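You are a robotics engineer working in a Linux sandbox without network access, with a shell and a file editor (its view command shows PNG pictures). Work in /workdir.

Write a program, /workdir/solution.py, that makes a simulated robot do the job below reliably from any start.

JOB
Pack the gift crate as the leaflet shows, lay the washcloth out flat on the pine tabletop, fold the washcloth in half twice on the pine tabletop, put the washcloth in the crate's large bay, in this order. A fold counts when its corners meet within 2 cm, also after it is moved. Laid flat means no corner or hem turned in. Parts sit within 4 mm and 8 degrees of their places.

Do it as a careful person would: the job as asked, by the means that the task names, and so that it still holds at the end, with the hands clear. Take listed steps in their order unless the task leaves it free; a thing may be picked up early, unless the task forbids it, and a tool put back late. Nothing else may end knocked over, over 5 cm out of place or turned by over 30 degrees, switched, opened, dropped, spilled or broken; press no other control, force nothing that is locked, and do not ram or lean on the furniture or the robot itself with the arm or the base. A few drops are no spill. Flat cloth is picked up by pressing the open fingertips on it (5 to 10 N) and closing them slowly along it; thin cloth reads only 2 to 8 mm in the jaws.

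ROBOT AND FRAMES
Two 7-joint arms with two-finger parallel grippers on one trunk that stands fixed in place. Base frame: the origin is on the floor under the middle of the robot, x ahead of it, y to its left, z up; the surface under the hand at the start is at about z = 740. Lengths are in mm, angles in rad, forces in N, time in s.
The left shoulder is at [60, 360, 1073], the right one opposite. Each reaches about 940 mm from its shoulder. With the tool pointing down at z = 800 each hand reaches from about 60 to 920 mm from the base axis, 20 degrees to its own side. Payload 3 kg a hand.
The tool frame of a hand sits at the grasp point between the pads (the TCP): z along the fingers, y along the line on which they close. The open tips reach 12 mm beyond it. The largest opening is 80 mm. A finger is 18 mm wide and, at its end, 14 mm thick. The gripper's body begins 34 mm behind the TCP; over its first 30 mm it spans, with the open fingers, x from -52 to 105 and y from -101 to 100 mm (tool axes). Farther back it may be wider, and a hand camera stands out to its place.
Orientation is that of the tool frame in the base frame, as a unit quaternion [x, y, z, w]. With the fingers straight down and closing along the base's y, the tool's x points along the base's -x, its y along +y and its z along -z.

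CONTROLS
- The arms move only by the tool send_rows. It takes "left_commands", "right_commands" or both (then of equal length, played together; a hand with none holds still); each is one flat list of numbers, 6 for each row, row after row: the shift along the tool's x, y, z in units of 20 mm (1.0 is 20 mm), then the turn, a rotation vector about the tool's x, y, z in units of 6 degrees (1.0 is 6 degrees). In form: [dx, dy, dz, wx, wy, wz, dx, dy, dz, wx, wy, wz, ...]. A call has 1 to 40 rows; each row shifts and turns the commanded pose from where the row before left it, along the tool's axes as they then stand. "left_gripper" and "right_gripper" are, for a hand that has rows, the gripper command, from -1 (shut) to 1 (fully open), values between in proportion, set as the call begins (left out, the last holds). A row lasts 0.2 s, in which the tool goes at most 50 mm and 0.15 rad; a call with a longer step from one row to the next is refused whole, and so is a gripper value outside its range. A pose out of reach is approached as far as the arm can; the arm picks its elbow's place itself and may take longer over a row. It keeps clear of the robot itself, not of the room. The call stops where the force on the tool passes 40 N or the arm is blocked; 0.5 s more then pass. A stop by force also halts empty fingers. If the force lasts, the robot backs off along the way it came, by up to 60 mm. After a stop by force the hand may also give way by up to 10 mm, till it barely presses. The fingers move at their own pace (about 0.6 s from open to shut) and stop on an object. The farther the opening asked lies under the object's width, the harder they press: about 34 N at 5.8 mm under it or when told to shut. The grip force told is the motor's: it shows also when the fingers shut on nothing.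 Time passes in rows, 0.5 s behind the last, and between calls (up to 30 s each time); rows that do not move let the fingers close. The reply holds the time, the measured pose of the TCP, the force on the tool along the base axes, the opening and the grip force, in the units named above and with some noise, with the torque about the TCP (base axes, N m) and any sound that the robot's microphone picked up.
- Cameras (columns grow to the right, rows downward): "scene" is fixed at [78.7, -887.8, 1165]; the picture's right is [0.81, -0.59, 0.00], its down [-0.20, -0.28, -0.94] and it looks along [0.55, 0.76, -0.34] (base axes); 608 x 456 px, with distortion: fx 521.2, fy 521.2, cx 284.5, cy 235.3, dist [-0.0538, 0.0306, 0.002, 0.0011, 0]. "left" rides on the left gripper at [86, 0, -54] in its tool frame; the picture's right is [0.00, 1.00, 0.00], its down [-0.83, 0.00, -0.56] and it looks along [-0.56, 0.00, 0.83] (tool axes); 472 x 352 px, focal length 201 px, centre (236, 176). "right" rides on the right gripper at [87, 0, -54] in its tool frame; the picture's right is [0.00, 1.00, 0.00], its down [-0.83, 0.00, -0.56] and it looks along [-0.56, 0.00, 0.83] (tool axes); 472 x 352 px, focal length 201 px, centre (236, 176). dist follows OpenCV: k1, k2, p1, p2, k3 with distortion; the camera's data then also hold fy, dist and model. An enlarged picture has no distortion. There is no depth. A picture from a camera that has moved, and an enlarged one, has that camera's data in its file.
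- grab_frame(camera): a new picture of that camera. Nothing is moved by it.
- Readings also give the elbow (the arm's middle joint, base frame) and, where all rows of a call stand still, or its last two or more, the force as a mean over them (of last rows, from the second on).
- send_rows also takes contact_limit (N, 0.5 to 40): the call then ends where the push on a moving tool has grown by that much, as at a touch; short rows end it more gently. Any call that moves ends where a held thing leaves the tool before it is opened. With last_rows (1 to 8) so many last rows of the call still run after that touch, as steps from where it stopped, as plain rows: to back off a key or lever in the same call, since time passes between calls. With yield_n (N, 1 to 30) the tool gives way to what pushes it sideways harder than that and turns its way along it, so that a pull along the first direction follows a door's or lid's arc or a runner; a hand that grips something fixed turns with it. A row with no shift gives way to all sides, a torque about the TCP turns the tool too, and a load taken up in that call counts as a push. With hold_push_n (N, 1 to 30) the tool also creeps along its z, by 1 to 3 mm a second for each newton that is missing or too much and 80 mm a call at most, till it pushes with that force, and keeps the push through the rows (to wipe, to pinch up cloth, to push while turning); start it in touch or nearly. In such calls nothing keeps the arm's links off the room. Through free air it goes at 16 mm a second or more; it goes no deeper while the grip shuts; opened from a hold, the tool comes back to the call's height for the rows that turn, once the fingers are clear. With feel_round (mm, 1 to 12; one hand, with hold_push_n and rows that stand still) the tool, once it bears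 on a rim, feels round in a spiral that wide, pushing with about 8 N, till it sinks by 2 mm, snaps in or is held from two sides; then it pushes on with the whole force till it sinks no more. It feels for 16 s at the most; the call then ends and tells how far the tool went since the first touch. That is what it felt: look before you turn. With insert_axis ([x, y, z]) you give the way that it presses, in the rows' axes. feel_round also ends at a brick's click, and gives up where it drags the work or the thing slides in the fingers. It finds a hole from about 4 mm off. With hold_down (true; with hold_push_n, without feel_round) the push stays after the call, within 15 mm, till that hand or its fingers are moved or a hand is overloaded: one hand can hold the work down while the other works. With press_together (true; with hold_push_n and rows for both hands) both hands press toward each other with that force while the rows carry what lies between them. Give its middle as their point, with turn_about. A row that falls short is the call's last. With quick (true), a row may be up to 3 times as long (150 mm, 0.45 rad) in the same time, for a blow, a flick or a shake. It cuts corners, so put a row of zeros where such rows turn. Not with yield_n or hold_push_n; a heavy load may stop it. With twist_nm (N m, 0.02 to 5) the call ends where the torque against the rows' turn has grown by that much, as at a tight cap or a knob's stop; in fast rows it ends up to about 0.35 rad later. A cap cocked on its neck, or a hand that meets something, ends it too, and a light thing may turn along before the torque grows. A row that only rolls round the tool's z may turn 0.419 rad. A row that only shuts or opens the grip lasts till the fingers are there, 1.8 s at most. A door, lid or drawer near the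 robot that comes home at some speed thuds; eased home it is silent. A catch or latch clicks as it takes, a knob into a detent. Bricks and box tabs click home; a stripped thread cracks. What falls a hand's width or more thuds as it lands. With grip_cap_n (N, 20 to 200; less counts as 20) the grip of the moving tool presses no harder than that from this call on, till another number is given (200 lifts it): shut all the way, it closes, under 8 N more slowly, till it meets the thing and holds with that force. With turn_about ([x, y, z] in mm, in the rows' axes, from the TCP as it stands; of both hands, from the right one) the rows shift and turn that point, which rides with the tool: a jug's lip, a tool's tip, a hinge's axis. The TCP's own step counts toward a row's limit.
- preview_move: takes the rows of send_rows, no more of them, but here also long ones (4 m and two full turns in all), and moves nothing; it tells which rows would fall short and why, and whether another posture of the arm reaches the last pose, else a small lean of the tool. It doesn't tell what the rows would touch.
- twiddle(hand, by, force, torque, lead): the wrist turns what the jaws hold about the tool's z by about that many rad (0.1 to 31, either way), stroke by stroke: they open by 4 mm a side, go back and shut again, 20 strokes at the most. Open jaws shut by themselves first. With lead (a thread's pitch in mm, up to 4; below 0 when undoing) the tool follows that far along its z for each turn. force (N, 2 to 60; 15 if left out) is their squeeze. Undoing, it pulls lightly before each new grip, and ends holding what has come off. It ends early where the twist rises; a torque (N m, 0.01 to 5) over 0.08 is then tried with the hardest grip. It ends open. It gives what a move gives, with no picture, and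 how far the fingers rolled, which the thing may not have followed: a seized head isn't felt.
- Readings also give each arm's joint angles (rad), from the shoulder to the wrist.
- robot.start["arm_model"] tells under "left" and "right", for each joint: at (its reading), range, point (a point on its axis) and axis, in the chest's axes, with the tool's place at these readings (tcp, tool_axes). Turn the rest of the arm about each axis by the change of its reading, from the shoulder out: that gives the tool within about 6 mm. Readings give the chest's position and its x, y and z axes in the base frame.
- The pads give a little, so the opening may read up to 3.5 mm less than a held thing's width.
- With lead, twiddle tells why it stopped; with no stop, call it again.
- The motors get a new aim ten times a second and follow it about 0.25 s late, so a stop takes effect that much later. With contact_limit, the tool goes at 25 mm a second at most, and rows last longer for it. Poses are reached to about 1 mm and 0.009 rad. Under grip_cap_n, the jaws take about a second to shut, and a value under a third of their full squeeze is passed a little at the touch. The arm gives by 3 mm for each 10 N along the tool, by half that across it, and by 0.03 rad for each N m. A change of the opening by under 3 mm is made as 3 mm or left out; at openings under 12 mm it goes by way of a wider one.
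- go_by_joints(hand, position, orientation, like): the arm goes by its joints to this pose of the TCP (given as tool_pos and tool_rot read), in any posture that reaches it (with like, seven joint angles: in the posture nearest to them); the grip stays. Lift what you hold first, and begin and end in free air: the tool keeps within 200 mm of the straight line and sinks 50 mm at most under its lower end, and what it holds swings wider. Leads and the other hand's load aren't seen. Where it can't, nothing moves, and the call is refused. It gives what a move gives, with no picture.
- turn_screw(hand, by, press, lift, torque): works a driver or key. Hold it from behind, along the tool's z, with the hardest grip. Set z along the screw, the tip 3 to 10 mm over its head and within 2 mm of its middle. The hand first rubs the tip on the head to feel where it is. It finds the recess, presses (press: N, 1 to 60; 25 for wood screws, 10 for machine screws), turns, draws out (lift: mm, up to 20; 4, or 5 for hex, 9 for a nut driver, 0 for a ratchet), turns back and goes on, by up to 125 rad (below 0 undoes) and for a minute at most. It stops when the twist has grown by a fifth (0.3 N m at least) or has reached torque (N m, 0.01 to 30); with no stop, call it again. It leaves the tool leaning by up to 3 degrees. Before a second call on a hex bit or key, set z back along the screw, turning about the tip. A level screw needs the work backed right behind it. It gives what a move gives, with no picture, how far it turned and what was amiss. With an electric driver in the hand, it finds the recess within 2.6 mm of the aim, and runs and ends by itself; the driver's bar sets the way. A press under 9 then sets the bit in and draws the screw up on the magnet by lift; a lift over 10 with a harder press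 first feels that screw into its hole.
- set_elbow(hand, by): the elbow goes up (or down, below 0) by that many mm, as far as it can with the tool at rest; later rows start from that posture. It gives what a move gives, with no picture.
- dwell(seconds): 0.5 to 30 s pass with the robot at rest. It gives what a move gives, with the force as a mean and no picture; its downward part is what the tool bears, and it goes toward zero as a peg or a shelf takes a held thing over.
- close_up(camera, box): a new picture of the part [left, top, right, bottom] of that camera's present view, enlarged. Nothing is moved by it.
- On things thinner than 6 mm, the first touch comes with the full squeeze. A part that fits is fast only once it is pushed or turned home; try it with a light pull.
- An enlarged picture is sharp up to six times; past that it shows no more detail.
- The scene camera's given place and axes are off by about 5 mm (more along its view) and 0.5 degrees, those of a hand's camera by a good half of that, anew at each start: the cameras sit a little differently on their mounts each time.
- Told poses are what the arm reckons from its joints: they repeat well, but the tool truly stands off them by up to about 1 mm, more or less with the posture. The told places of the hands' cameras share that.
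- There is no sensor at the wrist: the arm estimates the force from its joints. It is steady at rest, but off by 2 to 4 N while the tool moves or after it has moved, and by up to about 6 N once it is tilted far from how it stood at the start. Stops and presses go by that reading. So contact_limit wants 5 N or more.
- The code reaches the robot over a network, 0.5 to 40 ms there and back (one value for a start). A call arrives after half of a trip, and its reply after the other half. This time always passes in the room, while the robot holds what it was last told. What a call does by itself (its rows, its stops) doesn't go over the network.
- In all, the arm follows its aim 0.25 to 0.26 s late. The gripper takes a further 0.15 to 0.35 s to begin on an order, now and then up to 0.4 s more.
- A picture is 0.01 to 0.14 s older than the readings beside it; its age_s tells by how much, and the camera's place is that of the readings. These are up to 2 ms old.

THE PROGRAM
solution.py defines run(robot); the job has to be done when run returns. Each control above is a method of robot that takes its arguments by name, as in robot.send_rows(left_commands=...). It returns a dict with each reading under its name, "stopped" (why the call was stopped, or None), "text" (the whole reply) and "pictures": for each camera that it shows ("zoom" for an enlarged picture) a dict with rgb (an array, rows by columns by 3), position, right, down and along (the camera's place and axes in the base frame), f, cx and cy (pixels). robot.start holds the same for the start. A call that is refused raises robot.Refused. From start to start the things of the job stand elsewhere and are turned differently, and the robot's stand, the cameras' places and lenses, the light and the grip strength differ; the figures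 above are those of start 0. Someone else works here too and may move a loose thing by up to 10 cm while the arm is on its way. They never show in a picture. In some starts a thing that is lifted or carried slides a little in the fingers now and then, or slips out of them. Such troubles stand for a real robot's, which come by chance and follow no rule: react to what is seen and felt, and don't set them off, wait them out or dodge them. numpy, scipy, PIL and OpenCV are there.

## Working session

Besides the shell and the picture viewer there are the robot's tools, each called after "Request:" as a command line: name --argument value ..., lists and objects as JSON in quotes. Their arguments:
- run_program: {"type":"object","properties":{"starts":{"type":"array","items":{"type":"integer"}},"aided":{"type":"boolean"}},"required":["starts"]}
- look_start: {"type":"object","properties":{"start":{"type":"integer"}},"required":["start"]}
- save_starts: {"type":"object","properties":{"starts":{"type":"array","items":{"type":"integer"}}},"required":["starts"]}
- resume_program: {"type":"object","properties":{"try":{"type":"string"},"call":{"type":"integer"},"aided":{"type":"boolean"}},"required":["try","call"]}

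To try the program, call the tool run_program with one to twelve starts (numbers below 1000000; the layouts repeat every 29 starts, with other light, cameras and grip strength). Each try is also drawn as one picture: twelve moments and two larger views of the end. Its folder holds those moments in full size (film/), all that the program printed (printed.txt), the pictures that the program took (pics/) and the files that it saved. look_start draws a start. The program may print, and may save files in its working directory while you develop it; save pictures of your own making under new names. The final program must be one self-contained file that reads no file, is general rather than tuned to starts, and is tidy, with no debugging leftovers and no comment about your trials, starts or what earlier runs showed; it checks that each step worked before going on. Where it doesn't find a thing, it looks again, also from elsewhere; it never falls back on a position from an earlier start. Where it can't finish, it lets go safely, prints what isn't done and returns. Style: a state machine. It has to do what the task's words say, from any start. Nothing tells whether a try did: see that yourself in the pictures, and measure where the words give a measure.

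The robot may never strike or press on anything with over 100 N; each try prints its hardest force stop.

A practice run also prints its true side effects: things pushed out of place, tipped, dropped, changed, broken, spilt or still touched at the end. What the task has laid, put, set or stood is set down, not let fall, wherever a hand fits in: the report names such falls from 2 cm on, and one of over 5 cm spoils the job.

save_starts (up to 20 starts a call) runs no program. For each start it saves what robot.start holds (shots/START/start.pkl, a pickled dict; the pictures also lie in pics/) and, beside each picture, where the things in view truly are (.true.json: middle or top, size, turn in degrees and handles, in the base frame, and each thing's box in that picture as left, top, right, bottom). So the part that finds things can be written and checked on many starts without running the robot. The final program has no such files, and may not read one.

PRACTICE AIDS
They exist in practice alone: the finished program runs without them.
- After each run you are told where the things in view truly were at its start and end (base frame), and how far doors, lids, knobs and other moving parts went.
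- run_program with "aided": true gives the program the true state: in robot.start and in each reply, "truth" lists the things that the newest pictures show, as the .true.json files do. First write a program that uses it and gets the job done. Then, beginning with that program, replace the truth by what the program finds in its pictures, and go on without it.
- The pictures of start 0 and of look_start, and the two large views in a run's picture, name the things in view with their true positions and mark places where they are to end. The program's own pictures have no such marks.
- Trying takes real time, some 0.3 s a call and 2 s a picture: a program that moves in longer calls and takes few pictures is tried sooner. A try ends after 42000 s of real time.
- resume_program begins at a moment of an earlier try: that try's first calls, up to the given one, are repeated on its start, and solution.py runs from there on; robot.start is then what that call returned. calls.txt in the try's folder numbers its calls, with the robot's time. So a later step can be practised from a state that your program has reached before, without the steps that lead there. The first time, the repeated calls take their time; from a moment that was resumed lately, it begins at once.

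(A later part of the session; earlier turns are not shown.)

```bash
cd /workdir; ls runs/043_start321; python3 - <<'E'
import numpy as np
C={321:[[663,34,754],[664,34,760],[655,34,766],[661,34,749]],322:[[563,-18,755],[566,-17,760],[558,-16,767],[561,-20,749]],323:[[617,-6,754],[621,-11,758],[610,-9,765],[614,-8,749]],324:[[616,86,754],[619,85,760],[611,86,766],[613,86,749]],325:[[619,-20,754],[620,-19,760],[612,-17,766],[616,-20,749]],326:[[616,84,754],[616,87,760],[606,87,766],[614,83,749]],327:[[664,39,754],[670,34,758],[661,35,765],[663,36,749]],328:[[664,38,754],[668,35,759],[658,36,766],[663,36,749]],329:[[611,40,754],[613,38,760],[613,36,766],[609,39,749]],330:[[621,32,754],[623,31,760],[617,33,766],[618,31,749]],331:[[566,-12,754],[569,-11,760],[556,-14,766],[562,-13,749]],332:[[665,-13,754],[669,-19,759],[662,-16,765],[662,-14,749]]}
for k,c in C.items():
    c=np.array(c,float); d=c[:,None]-c
    print(k,'plane %.1f  space %.1f'%(np.linalg.norm(d[...,:2],axis=2).max(),np.linalg.norm(d,axis=2).max()))
E
```

```text
calls.txt
film
film.png
pics
printed.txt
solution.py
321 plane 9.0  space 18.0
322 plane 8.1  space 18.7
323 plane 11.2  space 16.5
324 plane 8.1  space 17.1
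325 plane 8.2  space 17.7
326 plane 10.4  space 19.2
327 plane 9.1  space 16.2
328 plane 10.0  space 17.7
329 plane 5.0  space 17.7
330 plane 6.3  space 17.1
331 plane 13.3  space 18.1
332 plane 8.6  space 16.1
```

View /workdir/runs/043_start331/film.png

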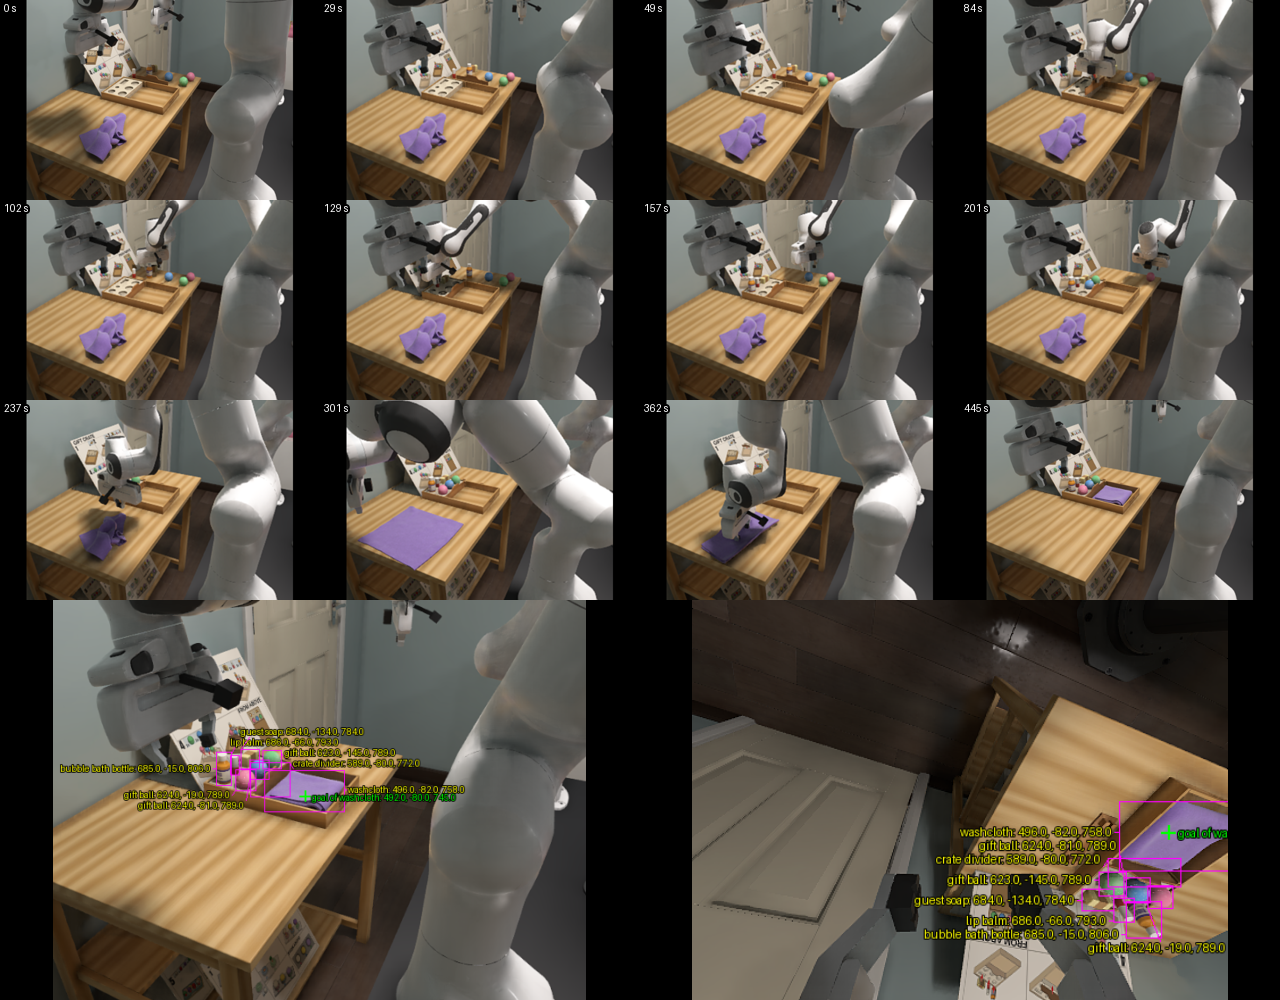

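Request:
run_program --starts '[333,334,335,336,337,339,340,341,342,343,344,345]'

```text
start 333: the program ran to its end; ended at 518 s after 249 calls; force stops 0; side effects: none; picture: runs/044_start333/film.png
truly, at the start (base frame, mm): crate divider middle [693.0, -186.0, 771.0], turned 0.0 degrees; bubble bath bottle middle [715.0, -275.0, 782.0], turned 66.0 degrees; lip balm middle [571.0, -158.0, 769.0], turned 84.0 degrees; guest soap middle [849.0, -341.0, 760.0], turned 101.0 degrees; gift ball middle [638.0, -289.0, 765.0], turned -86.0 degrees; gift ball middle [827.0, -250.0, 765.0], turned 129.0 degrees; gift ball middle [559.0, -256.0, 765.0], turned -77.0 degrees; washcloth middle [726.0, 301.0, 759.0], its own corners [[738.0, 394.0, 743.0], [663.0, 314.0, 743.0], [757.0, 129.0, 743.0], [836.0, 338.0, 744.0]], 38% lying open; pine tabletop top [798.0, 40.0, 740.0], turned -90.0 degrees; crate's large bay top [642.0, -25.0, 745.0], turned -90.0 degrees; pine gift crate middle [706.0, -25.0, 760.0], turned -90.0 degrees
truly, at the end (base frame, mm): crate divider middle [739.0, -30.0, 772.0], turned 90.0 degrees; bubble bath bottle middle [835.0, 37.0, 806.0], turned 171.0 degrees; lip balm middle [834.0, -13.0, 793.0], turned -173.0 degrees; guest soap middle [835.0, -81.0, 784.0], turned 90.0 degrees; gift ball middle [776.0, 34.0, 789.0], turned -86.0 degrees; gift ball middle [776.0, -29.0, 789.0], turned 127.0 degrees; gift ball middle [776.0, -92.0, 789.0], turned -92.0 degrees; washcloth middle [647.0, -30.0, 758.0], its own corners [[718.0, 36.0, 754.0], [721.0, 36.0, 760.0], [712.0, 37.0, 766.0], [716.0, 35.0, 749.0]], 27% lying open; pine tabletop top [798.0, 40.0, 740.0], turned -90.0 degrees; crate's large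 bay top [642.0, -30.0, 745.0], turned -90.0 degrees
The job is done.

start 334: the program ran to its end; ended at 634 s after 302 calls; force stops 0; side effects: none; picture: runs/044_start334/film.png
truly, at the start (base frame, mm): crate divider middle [701.0, -72.0, 771.0], turned -6.0 degrees; bubble bath bottle middle [739.0, -204.0, 782.0], turned 50.0 degrees; lip balm middle [652.0, -136.0, 769.0], turned -178.0 degrees; guest soap middle [831.0, -220.0, 760.0], turned 45.0 degrees; gift ball middle [540.0, -236.0, 765.0], turned -83.0 degrees; gift ball middle [660.0, -220.0, 765.0], turned -6.0 degrees; gift ball middle [823.0, -139.0, 765.0], turned -85.0 degrees; washcloth middle [686.0, 403.0, 759.0], its own corners [[700.0, 491.0, 743.0], [626.0, 417.0, 743.0], [715.0, 228.0, 743.0], [791.0, 433.0, 744.0]], 37% lying open; pine tabletop top [798.0, 140.0, 740.0], turned -90.0 degrees; crate's large bay top [641.0, 75.0, 745.0], turned -90.0 degrees; divider rest middle [701.0, -72.0, 749.0], turned -96.0 degrees
truly, at the end (base frame, mm): crate divider middle [738.0, 69.0, 772.0], turned 90.0 degrees; bubble bath bottle middle [833.0, 133.0, 806.0], turned 52.0 degrees; lip balm middle [834.0, 83.0, 793.0], turned -177.0 degrees; guest soap middle [835.0, 14.0, 784.0], turned 90.0 degrees; gift ball middle [774.0, 129.0, 789.0], turned -66.0 degrees; gift ball middle [773.0, 67.0, 789.0], turned -112.0 degrees; gift ball middle [772.0, 4.0, 789.0], turned -56.0 degrees; washcloth middle [642.0, 67.0, 758.0], its own corners [[710.0, 137.0, 755.0], [720.0, 131.0, 758.0], [710.0, 133.0, 765.0], [709.0, 136.0, 749.0]], 27% lying open; pine tabletop top [798.0, 140.0, 740.0], turned -90.0 degrees; crate's large bay top [641.0, 68.0, 745.0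], turned -90.0 degrees
truly, parts that move: light switch rocker turns from -7 (shut) to 7 (open) degrees: 7 at the start, 7 to 7 on the way, 7 at the end
carry: the left hand was stopped on its way: stopped in row 4 (left hand): the held thing left the tool; the commanded pose is now the measured one
The job is done.

start 335: the program ran to its end; ended at 445 s after 218 calls; force stops 0; side effects: none; picture: runs/044_start335/film.png
truly, at the start (base frame, mm): crate divider middle [623.0, -223.0, 771.0], turned 1.0 degrees; bubble bath bottle middle [657.0, -386.0, 782.0], turned -54.0 degrees; lip balm middle [713.0, -326.0, 769.0], turned -30.0 degrees; guest soap middle [631.0, -312.0, 760.0], turned -115.0 degrees; gift ball middle [450.0, -240.0, 765.0], turned 12.0 degrees; gift ball middle [543.0, -363.0, 765.0], turned 12.0 degrees; gift ball middle [462.0, -327.0, 765.0], turned 21.0 degrees; washcloth middle [574.0, 224.0, 759.0], its own corners [[586.0, 319.0, 743.0], [512.0, 237.0, 743.0], [606.0, 49.0, 743.0], [682.0, 254.0, 746.0]], 37% lying open; pine tabletop top [698.0, -10.0, 740.0], turned -90.0 degrees; crate's large bay top [542.0, -75.0, 745.0], turned -90.0 degrees; divider rest middle [623.0, -223.0, 749.0], turned -89.0 degrees; pine gift crate middle [606.0, -75.0, 760.0], turned -90.0 degrees; leaflet middle [882.0, -200.0, 873.0], turned -90.0 degrees; light switch rocker middle [984.0, -380.0, 1193.0], turned to 7.0 degrees (shut -7.0, open 7.0)
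truly, at the end (base frame, mm): crate divider middle [638.0, -81.0, 772.0], turned 90.0 degrees; bubble bath bottle middle [736.0, -16.0, 806.0], turned -54.0 degrees; lip balm middle [735.0, -65.0, 793.0], turned -30.0 degrees; guest soap middle [733.0, -133.0, 784.0], turned 90.0 degrees; gift ball middle [676.0, -19.0, 789.0], turned -138.0 degrees; gift ball middle [674.0, -81.0, 789.0], turned -93.0 degrees; gift ball middle [674.0, -144.0, 789.0], turned 22.0 degrees; washcloth middle [546.0, -82.0, 758.0], its own corners [[614.0, -14.0, 754.0], [619.0, -15.0, 760.0], [610.0, -14.0, 766.0], [612.0, -14.0, 749.0]], 27% lying open; pine tabletop top [698.0, -10.0, 740.0], turned -90.0 degrees; crate's large bay top [542.0, -80.0, 745.0], turned -90.0 degrees
truly, parts that move: light switch rocker turns from -7 (shut) to 7 (open) degrees: 7 at the start, 7 to 7 on the way, 7 at the end
The job is done.

start 336: the program ran to its end; ended at 460 s after 226 calls; force stops 0; side effects: none; picture: runs/044_start336/film.png
truly, at the start (base frame, mm): crate divider middle [648.0, -135.0, 771.0], turned 0.0 degrees; bubble bath bottle middle [492.0, -120.0, 782.0], turned 166.0 degrees; lip balm middle [469.0, -240.0, 769.0], turned -8.0 degrees; guest soap middle [775.0, -225.0, 760.0], turned -158.0 degrees; gift ball middle [534.0, -292.0, 765.0], turned -165.0 degrees; gift ball middle [688.0, -262.0, 765.0], turned 90.0 degrees; gift ball middle [579.0, -207.0, 765.0], turned -136.0 degrees; washcloth middle [667.0, 382.0, 758.0], its own corners [[654.0, 479.0, 743.0], [603.0, 389.0, 743.0], [716.0, 218.0, 743.0], [765.0, 442.0, 745.0]], 37% lying open; pine tabletop top [748.0, 90.0, 740.0], turned -90.0 degrees; crate's large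 bay top [591.0, 25.0, 745.0], turned -90.0 degrees; divider rest middle [648.0, -135.0, 749.0], turned -90.0 degrees; pine gift crate middle [656.0, 25.0, 760.0], turned -90.0 degrees; light switch rocker middle [1034.0, -280.0, 1193.0], turned to 7.0 degrees (shut -7.0, open 7.0)
truly, at the end (base frame, mm): crate divider middle [687.0, 20.0, 772.0], turned -91.0 degrees; bubble bath bottle middle [783.0, 85.0, 806.0], turned 150.0 degrees; lip balm middle [783.0, 35.0, 793.0], turned 66.0 degrees; guest soap middle [784.0, -33.0, 784.0], turned -91.0 degrees; gift ball middle [726.0, 82.0, 789.0], turned -29.0 degrees; gift ball middle [724.0, 19.0, 789.0], turned 106.0 degrees; gift ball middle [724.0, -46.0, 789.0], turned -107.0 degrees; washcloth middle [593.0, 14.0, 758.0], its own corners [[665.0, 83.0, 755.0], [667.0, 79.0, 760.0], [660.0, 80.0, 766.0], [663.0, 82.0, 749.0]], 28% lying open; pine tabletop top [748.0, 90.0, 740.0], turned -90.0 degrees; crate's large bay top [591.0, 21.0, 745.0], turned -91.0 degrees
truly, parts that move: light switch rocker turns from -7 (shut) to 7 (open) degrees: 7 at the start, 7 to 7 on the way, 7 at the end
The job is done.

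start 337: the program ran to its end; ended at 451 s after 225 calls; force stops 0; side effects: none; picture: runs/044_start337/film.png
truly, at the start (base frame, mm): crate divider middle [550.0, -233.0, 771.0], turned 3.0 degrees; bubble bath bottle middle [541.0, -388.0, 782.0], turned -124.0 degrees; lip balm middle [548.0, -289.0, 769.0], turned 47.0 degrees; guest soap middle [626.0, -349.0, 760.0], turned -175.0 degrees; gift ball middle [404.0, -381.0, 765.0], turned 165.0 degrees; gift ball middle [648.0, -421.0, 765.0], turned 108.0 degrees; gift ball middle [402.0, -274.0, 765.0], turned -47.0 degrees; washcloth middle [590.0, 250.0, 759.0], its own corners [[563.0, 345.0, 743.0], [525.0, 239.0, 743.0], [696.0, 108.0, 743.0], [680.0, 326.0, 744.0]], 39% lying open; pine tabletop top [648.0, -10.0, 740.0], turned -90.0 degrees; crate's large bay top [492.0, -75.0, 745.0], turned -90.0 degrees; divider rest middle [550.0, -233.0, 749.0], turned -87.0 degrees; pine gift crate middle [556.0, -75.0, 760.0], turned -90.0 degrees; leaflet middle [832.0, -200.0, 873.0], turned -90.0 degrees
truly, at the end (base frame, mm): crate divider middle [590.0, -80.0, 772.0], turned 90.0 degrees; bubble bath bottle middle [687.0, -16.0, 806.0], turned -124.0 degrees; lip balm middle [687.0, -66.0, 793.0], turned 17.0 degrees; guest soap middle [687.0, -133.0, 784.0], turned 90.0 degrees; gift ball middle [627.0, -17.0, 789.0], turned -152.0 degrees; gift ball middle [626.0, -81.0, 789.0], turned 93.0 degrees; gift ball middle [626.0, -143.0, 789.0], turned -16.0 degrees; washcloth middle [495.0, -83.0, 759.0], its own corners [[561.0, -14.0, 754.0], [572.0, -18.0, 759.0], [562.0, -20.0, 766.0], [563.0, -15.0, 749.0]], 27% lying open; pine tabletop top [648.0, -10.0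, 740.0], turned -90.0 degrees; crate's large bay top [494.0, -80.0, 745.0], turned -90.0 degrees
truly, parts that move: light switch rocker turns from -7 (shut) to 7 (open) degrees: 7 at the start, 7 to 7 on the way, 7 at the end
The job is done.

start 339: the program ran to its end; ended at 460 s after 229 calls; force stops 0; side effects: none; picture: runs/044_start339/film.png
truly, at the start (base frame, mm): crate divider middle [663.0, -287.0, 771.0], turned -6.0 degrees; bubble bath bottle middle [560.0, -464.0, 782.0], turned -176.0 degrees; lip balm middle [799.0, -423.0, 769.0], turned -144.0 degrees; guest soap middle [756.0, -442.0, 760.0], turned 94.0 degrees; gift ball middle [496.0, -437.0, 765.0], turned -81.0 degrees; gift ball middle [693.0, -361.0, 765.0], turned 157.0 degrees; gift ball middle [592.0, -367.0, 765.0], turned -123.0 degrees; washcloth middle [627.0, 188.0, 759.0], its own corners [[599.0, 282.0, 743.0], [563.0, 175.0, 743.0], [728.0, 41.0, 743.0], [714.0, 265.0, 744.0]], 38% lying open; pine tabletop top [748.0, -60.0, 740.0], turned -90.0 degrees; crate's large bay top [592.0, -125.0, 745.0], turned -90.0 degrees; pine gift crate middle [656.0, -125.0, 760.0], turned -90.0 degrees
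truly, at the end (base frame, mm): crate divider middle [688.0, -129.0, 772.0], turned -90.0 degrees; bubble bath bottle middle [786.0, -63.0, 806.0], turned -147.0 degrees; lip balm middle [786.0, -112.0, 793.0], turned -145.0 degrees; guest soap middle [783.0, -181.0, 784.0], turned 90.0 degrees; gift ball middle [726.0, -66.0, 789.0], turned -36.0 degrees; gift ball middle [724.0, -129.0, 789.0], turned 126.0 degrees; gift ball middle [724.0, -191.0, 789.0], turned -167.0 degrees; washcloth middle [595.0, -131.0, 758.0], its own corners [[665.0, -61.0, 754.0], [669.0, -66.0, 759.0], [660.0, -64.0, 766.0], [664.0, -63.0, 749.0]], 28% lying open; pine tabletop top [748.0, -60.0, 740.0], turned -90.0 degrees; crate's large bay top [592.0, -128.0, 745.0], turned -90.0 degrees
truly, parts that move: light switch rocker turns from -7 (shut) to 7 (open) degrees: 7 at the start, 7 to 7 on the way, 7 at the end
The job is done.

start 340: the program ran to its end; ended at 579 s after 268 calls; force stops 0; side effects: none; picture: runs/044_start340/film.png
truly, at the start (base frame, mm): crate divider middle [698.0, -173.0, 771.0], turned 3.0 degrees; bubble bath bottle middle [743.0, -251.0, 782.0], turned 89.0 degrees; lip balm middle [683.0, -350.0, 769.0], turned 87.0 degrees; guest soap middle [750.0, -326.0, 760.0], turned -20.0 degrees; gift ball middle [586.0, -357.0, 765.0], turned 97.0 degrees; gift ball middle [542.0, -185.0, 765.0], turned -24.0 degrees; gift ball middle [643.0, -276.0, 765.0], turned 36.0 degrees; washcloth middle [645.0, 293.0, 761.0], its own corners [[677.0, 384.0, 743.0], [592.0, 316.0, 743.0], [641.0, 119.0, 747.0], [760.0, 308.0, 744.0]], 33% lying open; pine tabletop top [798.0, 40.0, 740.0], turned -90.0 degrees; crate's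 large bay top [642.0, -25.0, 745.0], turned -90.0 degrees; divider rest middle [698.0, -173.0, 749.0], turned -87.0 degrees; pine gift crate middle [706.0, -25.0, 760.0], turned -90.0 degrees; leaflet middle [982.0, -150.0, 873.0], turned -90.0 degrees
truly, at the end (base frame, mm): crate divider middle [739.0, -29.0, 772.0], turned 90.0 degrees; bubble bath bottle middle [835.0, 36.0, 806.0], turned -166.0 degrees; lip balm middle [836.0, -14.0, 793.0], turned -33.0 degrees; guest soap middle [836.0, -83.0, 784.0], turned 90.0 degrees; gift ball middle [776.0, 34.0, 789.0], turned 97.0 degrees; gift ball middle [774.0, -31.0, 789.0], turned -98.0 degrees; gift ball middle [776.0, -93.0, 789.0], turned 81.0 degrees; washcloth middle [644.0, -34.0, 758.0], its own corners [[717.0, 30.0, 755.0], [722.0, 25.0, 759.0], [712.0, 30.0, 769.0], [715.0, 30.0, 749.0]], 27% lying open; pine tabletop top [798.0, 40.0, 740.0], turned -90.0 degrees; crate's large bay top [642.0, -30.0, 745.0], turned -90.0 degrees
truly, parts that move: light switch rocker turns from -7 (shut) to 7 (open) degrees: 7 at the start, 7 to 7 on the way, 7 at the end
spread: the right hand has no proper hold of the washcloth
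The job is done.

start 341: the program ran to its end; ended at 606 s after 312 calls; force stops 0; side effects: none; picture: runs/044_start341/film.png
truly, at the start (base frame, mm): crate divider middle [609.0, -232.0, 771.0], turned 0.0 degrees; bubble bath bottle middle [554.0, -366.0, 782.0], turned -140.0 degrees; lip balm middle [573.0, -306.0, 769.0], turned 53.0 degrees; guest soap middle [718.0, -371.0, 760.0], turned -65.0 degrees; gift ball middle [463.0, -392.0, 765.0], turned -94.0 degrees; gift ball middle [443.0, -217.0, 765.0], turned 6.0 degrees; gift ball middle [479.0, -301.0, 765.0], turned -114.0 degrees; washcloth middle [630.0, 261.0, 760.0], its own corners [[678.0, 351.0, 743.0], [576.0, 286.0, 743.0], [648.0, 91.0, 743.0], [744.0, 261.0, 743.0]], 36% lying open; pine tabletop top [698.0, -10.0, 740.0], turned -90.0 degrees; crate's large bay top [542.0, -75.0, 745.0], turned -90.0 degrees; divider rest middle [609.0, -232.0, 749.0], turned -90.0 degrees; pine gift crate middle [606.0, -75.0, 760.0], turned -90.0 degrees; leaflet middle [882.0, -200.0, 873.0], turned -90.0 degrees
truly, at the end (base frame, mm): crate divider middle [638.0, -80.0, 772.0], turned 90.0 degrees; bubble bath bottle middle [735.0, -16.0, 806.0], turned -140.0 degrees; lip balm middle [734.0, -65.0, 793.0], turned 98.0 degrees; guest soap middle [735.0, -132.0, 784.0], turned -90.0 degrees; gift ball middle [673.0, -18.0, 789.0], turned -48.0 degrees; gift ball middle [673.0, -81.0, 789.0], turned 96.0 degrees; gift ball middle [673.0, -143.0, 789.0], turned 118.0 degrees; washcloth middle [543.0, -84.0, 758.0], its own corners [[611.0, -13.0, 754.0], [618.0, -19.0, 759.0], [608.0, -19.0, 766.0], [609.0, -14.0, 749.0]], 28% lying open; pine tabletop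 top [698.0, -10.0, 740.0], turned -90.0 degrees; crate's large bay top [541.0, -80.0, 745.0], turned -90.0 degrees
truly, parts that move: light switch rocker turns from -7 (shut) to 7 (open) degrees: 7 at the start, 7 to 7 on the way, 7 at the end
carry: the right hand was stopped on its way: stopped in row 4 (right hand): the held thing left the tool; the commanded pose is now the measured one
carry: the right hand was stopped on its way: stopped in row 4 (right hand): the held thing left the tool; the commanded pose is now the measured one
The job is done.

start 342: the program ran to its end; ended at 452 s after 222 calls; force stops 0; side effects: none; picture: runs/044_start342/film.png
truly, at the start (base frame, mm): crate divider middle [644.0, -129.0, 771.0], turned 10.0 degrees; bubble bath bottle middle [773.0, -298.0, 782.0], turned -147.0 degrees; lip balm middle [771.0, -243.0, 769.0], turned -123.0 degrees; guest soap middle [671.0, -296.0, 760.0], turned -154.0 degrees; gift ball middle [548.0, -236.0, 765.0], turned -75.0 degrees; gift ball middle [698.0, -227.0, 765.0], turned -77.0 degrees; gift ball middle [497.0, -137.0, 765.0], turned 46.0 degrees; washcloth middle [677.0, 342.0, 760.0], its own corners [[706.0, 434.0, 743.0], [620.0, 368.0, 743.0], [685.0, 169.0, 743.0], [787.0, 355.0, 744.0]], 34% lying open; pine tabletop top [748.0, 90.0, 740.0], turned -90.0 degrees; crate's large bay top [591.0, 25.0, 745.0], turned -90.0 degrees; divider rest middle [644.0, -129.0, 749.0], turned -80.0 degrees; pine gift crate middle [656.0, 25.0, 760.0], turned -90.0 degrees; leaflet middle [932.0, -100.0, 873.0], turned -90.0 degrees; light switch rocker middle [1034.0, -280.0, 1193.0], turned to 7.0 degrees (shut -7.0, open 7.0)
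truly, at the end (base frame, mm): crate divider middle [687.0, 20.0, 772.0], turned 90.0 degrees; bubble bath bottle middle [782.0, 84.0, 806.0], turned -128.0 degrees; lip balm middle [783.0, 35.0, 793.0], turned -79.0 degrees; guest soap middle [783.0, -33.0, 784.0], turned -90.0 degrees; gift ball middle [722.0, 82.0, 789.0], turned 45.0 degrees; gift ball middle [723.0, 19.0, 789.0], turned -77.0 degrees; gift ball middle [722.0, -44.0, 789.0], turned 62.0 degrees; washcloth middle [595.0, 15.0, 758.0], its own corners [[668.0, 81.0, 754.0], [669.0, 79.0, 760.0], [661.0, 81.0, 766.0], [665.0, 80.0, 749.0]], 27% lying open; pine tabletop top [748.0, 90.0, 740.0], turned -90.0 degrees; crate's large bay top [590.0, 20.0, 745.0], turned -90.0 degrees
truly, parts that move: light switch rocker turns from -7 (shut) to 7 (open) degrees: 7 at the start, 7 to 7 on the way, 7 at the end
The job is done.

start 343: the program ran to its end; ended at 460 s after 222 calls; force stops 0; side effects: none; picture: runs/044_start343/film.png
truly, at the start (base frame, mm): crate divider middle [720.0, -229.0, 771.0], turned -5.0 degrees; bubble bath bottle middle [694.0, -306.0, 782.0], turned -41.0 degrees; lip balm middle [762.0, -344.0, 769.0], turned 35.0 degrees; guest soap middle [545.0, -245.0, 760.0], turned 24.0 degrees; gift ball middle [510.0, -401.0, 765.0], turned -90.0 degrees; gift ball middle [616.0, -321.0, 765.0], turned -159.0 degrees; gift ball middle [532.0, -318.0, 765.0], turned -135.0 degrees; washcloth middle [662.0, 244.0, 759.0], its own corners [[683.0, 337.0, 744.0], [599.0, 265.0, 743.0], [686.0, 71.0, 743.0], [771.0, 261.0, 743.0]], 37% lying open; pine tabletop top [748.0, -10.0, 740.0], turned -90.0 degrees; crate's large bay top [592.0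, -75.0, 745.0], turned -90.0 degrees; divider rest middle [720.0, -229.0, 749.0], turned -95.0 degrees; pine gift crate middle [656.0, -75.0, 760.0], turned -90.0 degrees
truly, at the end (base frame, mm): crate divider middle [688.0, -81.0, 772.0], turned -90.0 degrees; bubble bath bottle middle [784.0, -17.0, 806.0], turned -41.0 degrees; lip balm middle [785.0, -67.0, 793.0], turned -85.0 degrees; guest soap middle [785.0, -135.0, 784.0], turned 90.0 degrees; gift ball middle [724.0, -20.0, 789.0], turned -45.0 degrees; gift ball middle [726.0, -82.0, 789.0], turned 50.0 degrees; gift ball middle [724.0, -146.0, 789.0], turned -90.0 degrees; washcloth middle [594.0, -87.0, 758.0], its own corners [[666.0, -20.0, 754.0], [669.0, -24.0, 759.0], [660.0, -20.0, 765.0], [662.0, -20.0, 749.0]], 28% lying open; pine tabletop top [748.0, -10.0, 740.0], turned -90.0 degrees; crate's large bay top [592.0, -82.0, 745.0], turned -90.0 degrees
truly, parts that move: light switch rocker turns from -7 (shut) to 7 (open) degrees: 7 at the start, 7 to 7 on the way, 7 at the end
The job is done.

start 344: the program ran to its end; ended at 539 s after 249 calls; force stops 0; side effects: none; picture: runs/044_start344/film.png
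truly, at the start (base frame, mm): crate divider middle [707.0, -84.0, 771.0], turned 7.0 degrees; bubble bath bottle middle [780.0, -170.0, 782.0], turned 39.0 degrees; lip balm middle [724.0, -251.0, 769.0], turned -149.0 degrees; guest soap middle [528.0, -245.0, 760.0], turned -17.0 degrees; gift ball middle [632.0, -190.0, 765.0], turned 36.0 degrees; gift ball middle [714.0, -165.0, 765.0], turned -172.0 degrees; gift ball middle [522.0, -101.0, 765.0], turned 149.0 degrees; washcloth middle [696.0, 398.0, 757.0], its own corners [[725.0, 491.0, 743.0], [634.0, 425.0, 743.0], [693.0, 221.0, 743.0], [820.0, 410.0, 743.0]], 41% lying open; pine tabletop top [798.0, 140.0, 740.0], turned -90.0 degrees; crate's large bay top [642.0, 75.0, 745.0], turned -90.0 degrees; divider rest middle [707.0, -84.0, 749.0], turned -83.0 degrees; pine gift crate middle [706.0, 75.0, 760.0], turned -90.0 degrees
truly, at the end (base frame, mm): crate divider middle [736.0, 68.0, 772.0], turned 90.0 degrees; bubble bath bottle middle [834.0, 132.0, 806.0], turned 38.0 degrees; lip balm middle [833.0, 82.0, 793.0], turned -179.0 degrees; guest soap middle [831.0, 14.0, 784.0], turned 90.0 degrees; gift ball middle [774.0, 131.0, 789.0], turned 96.0 degrees; gift ball middle [773.0, 67.0, 789.0], turned -54.0 degrees; gift ball middle [770.0, 4.0, 789.0], turned 87.0 degrees; washcloth middle [641.0, 65.0, 758.0], its own corners [[711.0, 132.0, 754.0], [719.0, 128.0, 759.0], [707.0, 130.0, 766.0], [710.0, 131.0, 749.0]], 27% lying open; pine tabletop top [798.0, 140.0, 740.0], turned -90.0 degrees; crate's large bay top [640.0, 69.0, 745.0], turned -90.0 degrees
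truly, parts that move: light switch rocker turns from -7 (shut) to 7 (open) degrees: 7 at the start, 7 to 7 on the way, 7 at the end
The job is done.

start 345: the program ran to its end; ended at 2357 s after 1041 calls; force stops 0; side effects: none; picture: runs/044_start345/film.png
truly, at the start (base frame, mm): crate divider middle [693.0, -230.0, 771.0], turned -13.0 degrees; bubble bath bottle middle [626.0, -370.0, 782.0], turned -130.0 degrees; lip balm middle [653.0, -311.0, 769.0], turned -19.0 degrees; guest soap middle [742.0, -395.0, 760.0], turned -30.0 degrees; gift ball middle [536.0, -235.0, 765.0], turned 140.0 degrees; gift ball middle [832.0, -374.0, 765.0], turned -114.0 degrees; gift ball middle [730.0, -314.0, 765.0], turned 15.0 degrees; washcloth middle [724.0, 243.0, 759.0], its own corners [[770.0, 329.0, 743.0], [668.0, 266.0, 743.0], [742.0, 73.0, 743.0], [835.0, 242.0, 743.0]], 35% lying open; pine tabletop top [798.0, -10.0, 740.0], turned -90.0 degrees; crate's large bay top [642.0, -75.0, 745.0], turned -90.0 degrees; divider rest middle [693.0, -230.0, 749.0], turned -103.0 degrees; pine gift crate middle [706.0, -75.0, 760.0], turned -90.0 degrees
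truly, at the end (base frame, mm): crate divider middle [739.0, -79.0, 772.0], turned -90.0 degrees; bubble bath bottle middle [835.0, -15.0, 806.0], turned -146.0 degrees; lip balm middle [835.0, -63.0, 793.0], turned 56.0 degrees; guest soap middle [835.0, -131.0, 784.0], turned 90.0 degrees; gift ball middle [776.0, -17.0, 789.0], turned -9.0 degrees; gift ball middle [776.0, -80.0, 789.0], turned -113.0 degrees; gift ball middle [777.0, -143.0, 789.0], turned 15.0 degrees; washcloth middle [639.0, -85.0, 758.0], its own corners [[715.0, -16.0, 760.0], [708.0, -15.0, 755.0], [705.0, -19.0, 749.0], [696.0, -13.0, 768.0]], 27% lying open; pine tabletop top [798.0, -10.0, 740.0], turned -90.0 degrees; crate's large bay top [643.0, -79.0, 745.0], turned -90.0 degrees
truly, parts that move: light switch rocker turns from -7 (shut) to 7 (open) degrees: 7 at the start, 7 to 7 on the way, 7 at the end
fold_twice: it did not work to fold it twice
spread: it did not work to lay the washcloth flat
spread: it did not work to lay the washcloth flat
spread: the right hand has no proper hold of the washcloth
spread: it did not work to lay the washcloth flat
fold_twice: it did not work to fold it twice
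spread: the right hand has no proper hold of the washcloth
spread: it did not work to lay the washcloth flat
spread: it did not work to lay the washcloth flat
fold_twice: the left hand has no proper hold of the washcloth
spread: it did not work to lay the washcloth flat
spread: it did not work to lay the washcloth flat
fold_twice: the left hand has no proper hold of the washcloth
The job is done.
```

```bash
cd /workdir; grep -n "def fold_twice" -A42 src/h_cloth.py; grep -n "def is_packet" -A12 src/g_shape.py; grep -n "def is_strip" -A8 src/g_shape.py; ls runs/044_start345/pics | grep png | awk -F_ '$1>150 && $1<300' | tr '\n' ' '
```

```text
351:    def fold_twice(self, shape):
352-        """Take the strip's left end by its faces and turn it over onto the right end."""
353-        _, right, left, _ = shape.tips()
354-        x, edge, half = self.hem_line(), self.table.left + self.STRIP_OVERHANG, np.linalg.norm(left - right) / 2
355-        for _ in range(3):
356-            skew = bearing(left - right) - 90
357-            self.slide(left - 65 * heading(skew) - 80 * heading(skew + 90), (x - 65, edge - 80),
358-                       skew - 90, -skew, 60, 26)
359-            right, left = self.corner_at((x, edge - 2 * half), 6.0), self.corner_at((x, edge), 0.0)
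360-            if abs(left[1] - edge) < 8 and abs(left[0] - right[0]) < 15:
361-                break
362-        x = left[0] - self.GRIP_FROM_CORNER
363-        self.grip_faces(x, 2)
364-        shares = np.interp([aside for aside, _, _ in self.FLIP], (-122, 122), (1, 0))
365-        shift = right[0] - left[0] + self.FLIP_SHIFT
366-        path = [self.cleared(Pose(at((x + shift * share, right[1] + SIDE / 2 + aside), height), 0, (0, lean)))
367-                for share, (aside, height, lean) in zip(shares, self.FLIP)]
368-        self.lead({"left": path[:-3]}, step=20)
369-        self.lead({"left": path[-3:]}, step=11)     # slowly and upright, or the inner corner droops and is turned under
370-        self.arms.wait("left", gap=30)
371-        pose, self.twist = self.arms.pose("left"), 90.0
372-        self.arms.move({"left": [self.cleared(pose.shifted((0, -25, 12))), Pose(pose.pos + (0, -25, 130))]},
373-                       step=[10, 40])
374-
375-    def cleared(self, pose):
376-        """The pose, raised as far as the hand's body needs to pass the crate."""
377-        bodies = self.crate.solids() + self.crate.contents()
378-        while clearance(pose.place(self.body), bodies).min() < 2:
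379-            pose = pose.shifted(UP * 3)
380-        return pose
381-
382-    def stow(self, shape):
383-        """Turn the packet's open side over the table's edge, take it there, and draw it over the wall into the bay."""
384-        quad, edge = shape.quad(), self.table.left + self.PACKET_OVERHANG
385-        skew = bearing(quad[2] - quad[1]) - 90
386-        x, half = self.hem_line() + 5, SIDE / 4
387-        start = quad[1] + half * (heading(skew + 90) - heading(skew))
388-        self.slide(start, (x - half, edge - half), skew - 90, self.twist - skew, **self.PACKET_PRESS)
389-        self.twist = 0.0
390-        corner = self.corner_at((x, edge), 8.0)
391-        if abs(corner[1] - edge) > 7:
392-            self.slide(corner - half, (corner[0] - half, edge - half), 0, 0, **self.PACKET_PRESS)
393-            corner = self.corner_at((corner[0], edge), 8.0)
108:    def is_packet(self, play=0.0):
109-        return self.is_oblong(SIDE / 2, SIDE / 2, -20 - play, 17 + play, 19)
110-
111-    def best_pair(self, cost, bluntest=140.0):
112-        """The two tips for the right hand and the left that cost least. Little cloth should lie beyond their line."""
113-        def total(pair):
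114-            right, left = pair
115-            span, facing = np.linalg.norm(left.tip - right.tip), bearing(left.tip - right.tip) - 90
116-            beyond = np.max((self.line - right.tip) @ heading(facing))
117-            flaws = min(right.flaw, 7.0) + min(left.flaw, 7.0)
118-            return cost(right, left, span) + flaws + beyond / 20 + abs(wrap(facing)) / 60
119-
120-        pairs = list(itertools.permutations(self.corners(bluntest), 2))
105:    def is_strip(self):
106-        return self.is_oblong(SIDE / 2, SIDE, -26, 13, 19)      # the crease's ends may curl up
107-
108-    def is_packet(self, play=0.0):
109-        return self.is_oblong(SIDE / 2, SIDE / 2, -20 - play, 17 + play, 19)
110-
111-    def best_pair(self, cost, bluntest=140.0):
112-        """The two tips for the right hand and the left that cost least. Little cloth should lie beyond their line."""
113-        def total(pair):
154_left.png 155_zoom.png 162_left.png 163_zoom.png 185_left.png 186_zoom.png 192_left.png 193_zoom.png 200_left.png 201_zoom.png 213_left.png 214_zoom.png 222_left.png 223_zoom.png 230_zoom.png 232_zoom.png 239_zoom.png 241_zoom.png 251_left.png 252_zoom.png 257_left.png 258_zoom.png 269_left.png 270_zoom.png 281_left.png 282_zoom.png 293_left.png 294_zoom.png 
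```

```bash
cd /workdir && python3 - <<'E'
import cv2,numpy as np,glob
d='runs/044_start345/pics/'
fs=[f for f in sorted(glob.glob(d+'*_zoom.png'),key=lambda f:int(f[len(d):].split('_')[0])) if int(f[len(d):].split('_')[0])>=214][:24]
ims=[cv2.resize(cv2.imread(f),(300,224),interpolation=cv2.INTER_AREA) for f in fs]
for i,f in zip(ims,fs): cv2.putText(i,f[len(d):-9],(5,20),0,0.6,(0,0,255),2)
cv2.imwrite('tmp/a.png',np.vstack([np.hstack(ims[k:k+6]) for k in range(0,24,6)]))
E
```

```text
(no output)
```

View /workdir/tmp/a.png

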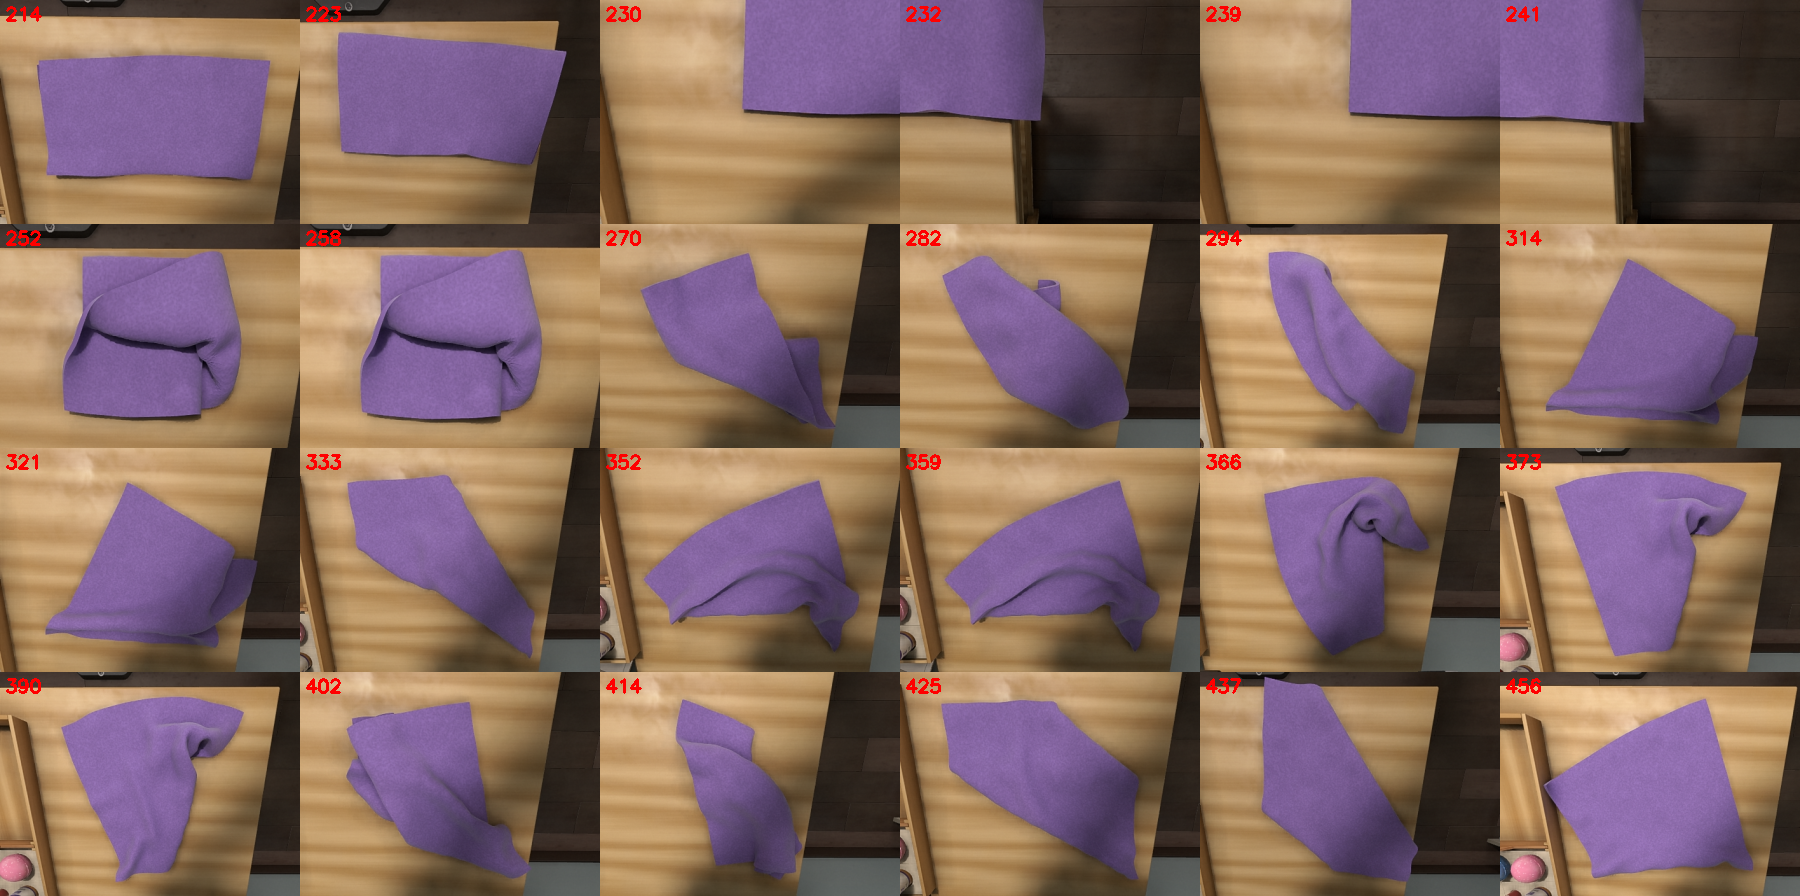

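```bash
cd /workdir && sed -n 242,251p runs/044_start345/calls.txt | cut -c1-200; grep -n "def grip_faces" -A26 src/h_cloth.py; grep -n "def check_hold" -A8 src/h_cloth.py; grep -n "FLIP =" -B6 -A5 src/h_cloth.py; python3 - <<'E'
import cv2,numpy as np,glob,json
d='runs/044_start345/pics/'
fs=[f for f in sorted(glob.glob(d+'*_zoom.png'),key=lambda f:int(f[len(d):].split('_')[0])) if int(f[len(d):].split('_')[0])>=457]
print(len(fs))
ims=[cv2.resize(cv2.imread(f),(180,135),interpolation=cv2.INTER_AREA) for f in fs]
for i,f in zip(ims,fs): cv2.putText(i,f[len(d):-9],(5,15),0,0.5,(0,0,255),2)
ims+=[ims[0]*0]*(-len(ims)%10)
cv2.imwrite('tmp/a.png',np.vstack([np.hstack(ims[k:k+10]) for k in range(0,len(ims),10)]))
E
```

```text
242 483.0 s close_up
243 487.3 s send_rows
244 489.8 s send_rows
245 492.7 s send_rows
246 495.2 s send_rows
247 503.9 s send_rows
248 507.0 s send_rows
249 508.5 s send_rows
250 510.2 s send_rows
251 512.7 s send_rows
112:    def grip_faces(self, x, layers):
113-        """Take what hangs over the table's left edge between the left jaws, one above and one below."""
114-        grip = Pose(at((x, self.table.left + TIP + 5), 2.0 * layers), 0, (0, -90))
115-        beside = grip.shifted((0, 34))
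116-        while reach_left("left", beside) < 0 and beside.pos[0] > x - 100:
117-            beside = beside.shifted((-10, 0))
118-        over = Pose(beside.pos + (0, -10, 150), 0, (0, -45))
119-        self.lead({"left": [over, beside.shifted(UP * 60), beside, grip.shifted((0, 10))]},
120-                  step=[46, 46, 30, 20], gap=80)
121-        if self.arms.move({"left": grip}, step=5, contact_limit=9):
122-            self.arms.move({"left": self.arms.pose("left").shifted((0, 5))})
123-        self.arms.shut("left", 0, 200)
124-        self.check_hold(["left"], 2.5 * layers - 1.3)
125-
126-    def withdraw(self, hands):
127-        """Open the hands and take them clear."""
128-        self.arms.wait(hands, 2, gap=60)
129-        back = {hand: self.arms.pose(hand).shifted(-30 * self.arms.pose(hand).rot[:, 2]) for hand in hands}
130-        self.arms.move({hand: [pose, pose.raised_to(max(160.0, pose.pos[2] - TABLE_Z))] for hand, pose in back.items()})
131-        if "right" in hands:
132-            self.scene.park("right")
133-        elif self.holds("right"):
134-            self.arms.move({"left": self.arms.pose("left").shifted((0, 120))})
135-
136-    def let_go(self):
137-        """Lower what the hands still hold onto the table, and take them clear."""
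138-        holding = [hand for hand in HANDS if self.holds(hand) and self.arms.height(hand) > 70]
107:    def check_hold(self, hands, least=1.0):
108-        for hand in hands:
109-            if not self.holds(hand, least):
110-                raise Trouble(f"the {hand} hand has no proper hold of the washcloth")
111-
112-    def grip_faces(self, x, layers):
113-        """Take what hangs over the table's left edge between the left jaws, one above and one below."""
114-        grip = Pose(at((x, self.table.left + TIP + 5), 2.0 * layers), 0, (0, -90))
115-        beside = grip.shifted((0, 34))
155-    STRIP_OVERHANG, PACKET_OVERHANG = 28.0, 31.0    # beyond the table's left edge, for a grip on the faces
156-    FARTHEST = 830.0    # the x that the left hand reaches on the table
157-    STRIP_PRESS = dict(gap=68, height=26.0, push=9, rows=6)
158-    PACKET_PRESS = dict(gap=68, height=35.0, push=11, rows=8)      # firm enough that the four layers slide as one
159-    FLIP_SHIFT = 4.0    # toward the hems, since the layers fan the other way as they are stowed
160-    # The ways of the grip in the second fold and into the bay: (to the left, height, lean to the left).
161:    FLIP = ((122, 45, -75), (80, 92, -50), (25, 150, -10), (-45, 190, 25), (-100, 222, 38), (-100, 223, 38),
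162-            (-50, 175, 30), (10, 138, 10), (-75, 100, 12), (-116, 58, 14), (-126, 42, 20), (-131, 35, 28))
163-    STOW = ((-115, 195, -45), (-110, 160, -45), (-50, 120, -45), (5, 95, -45), (30, 72, -45), (42, 57, -45))
164-
165-    def __init__(self, scene):
166-        super().__init__(scene)
73
```

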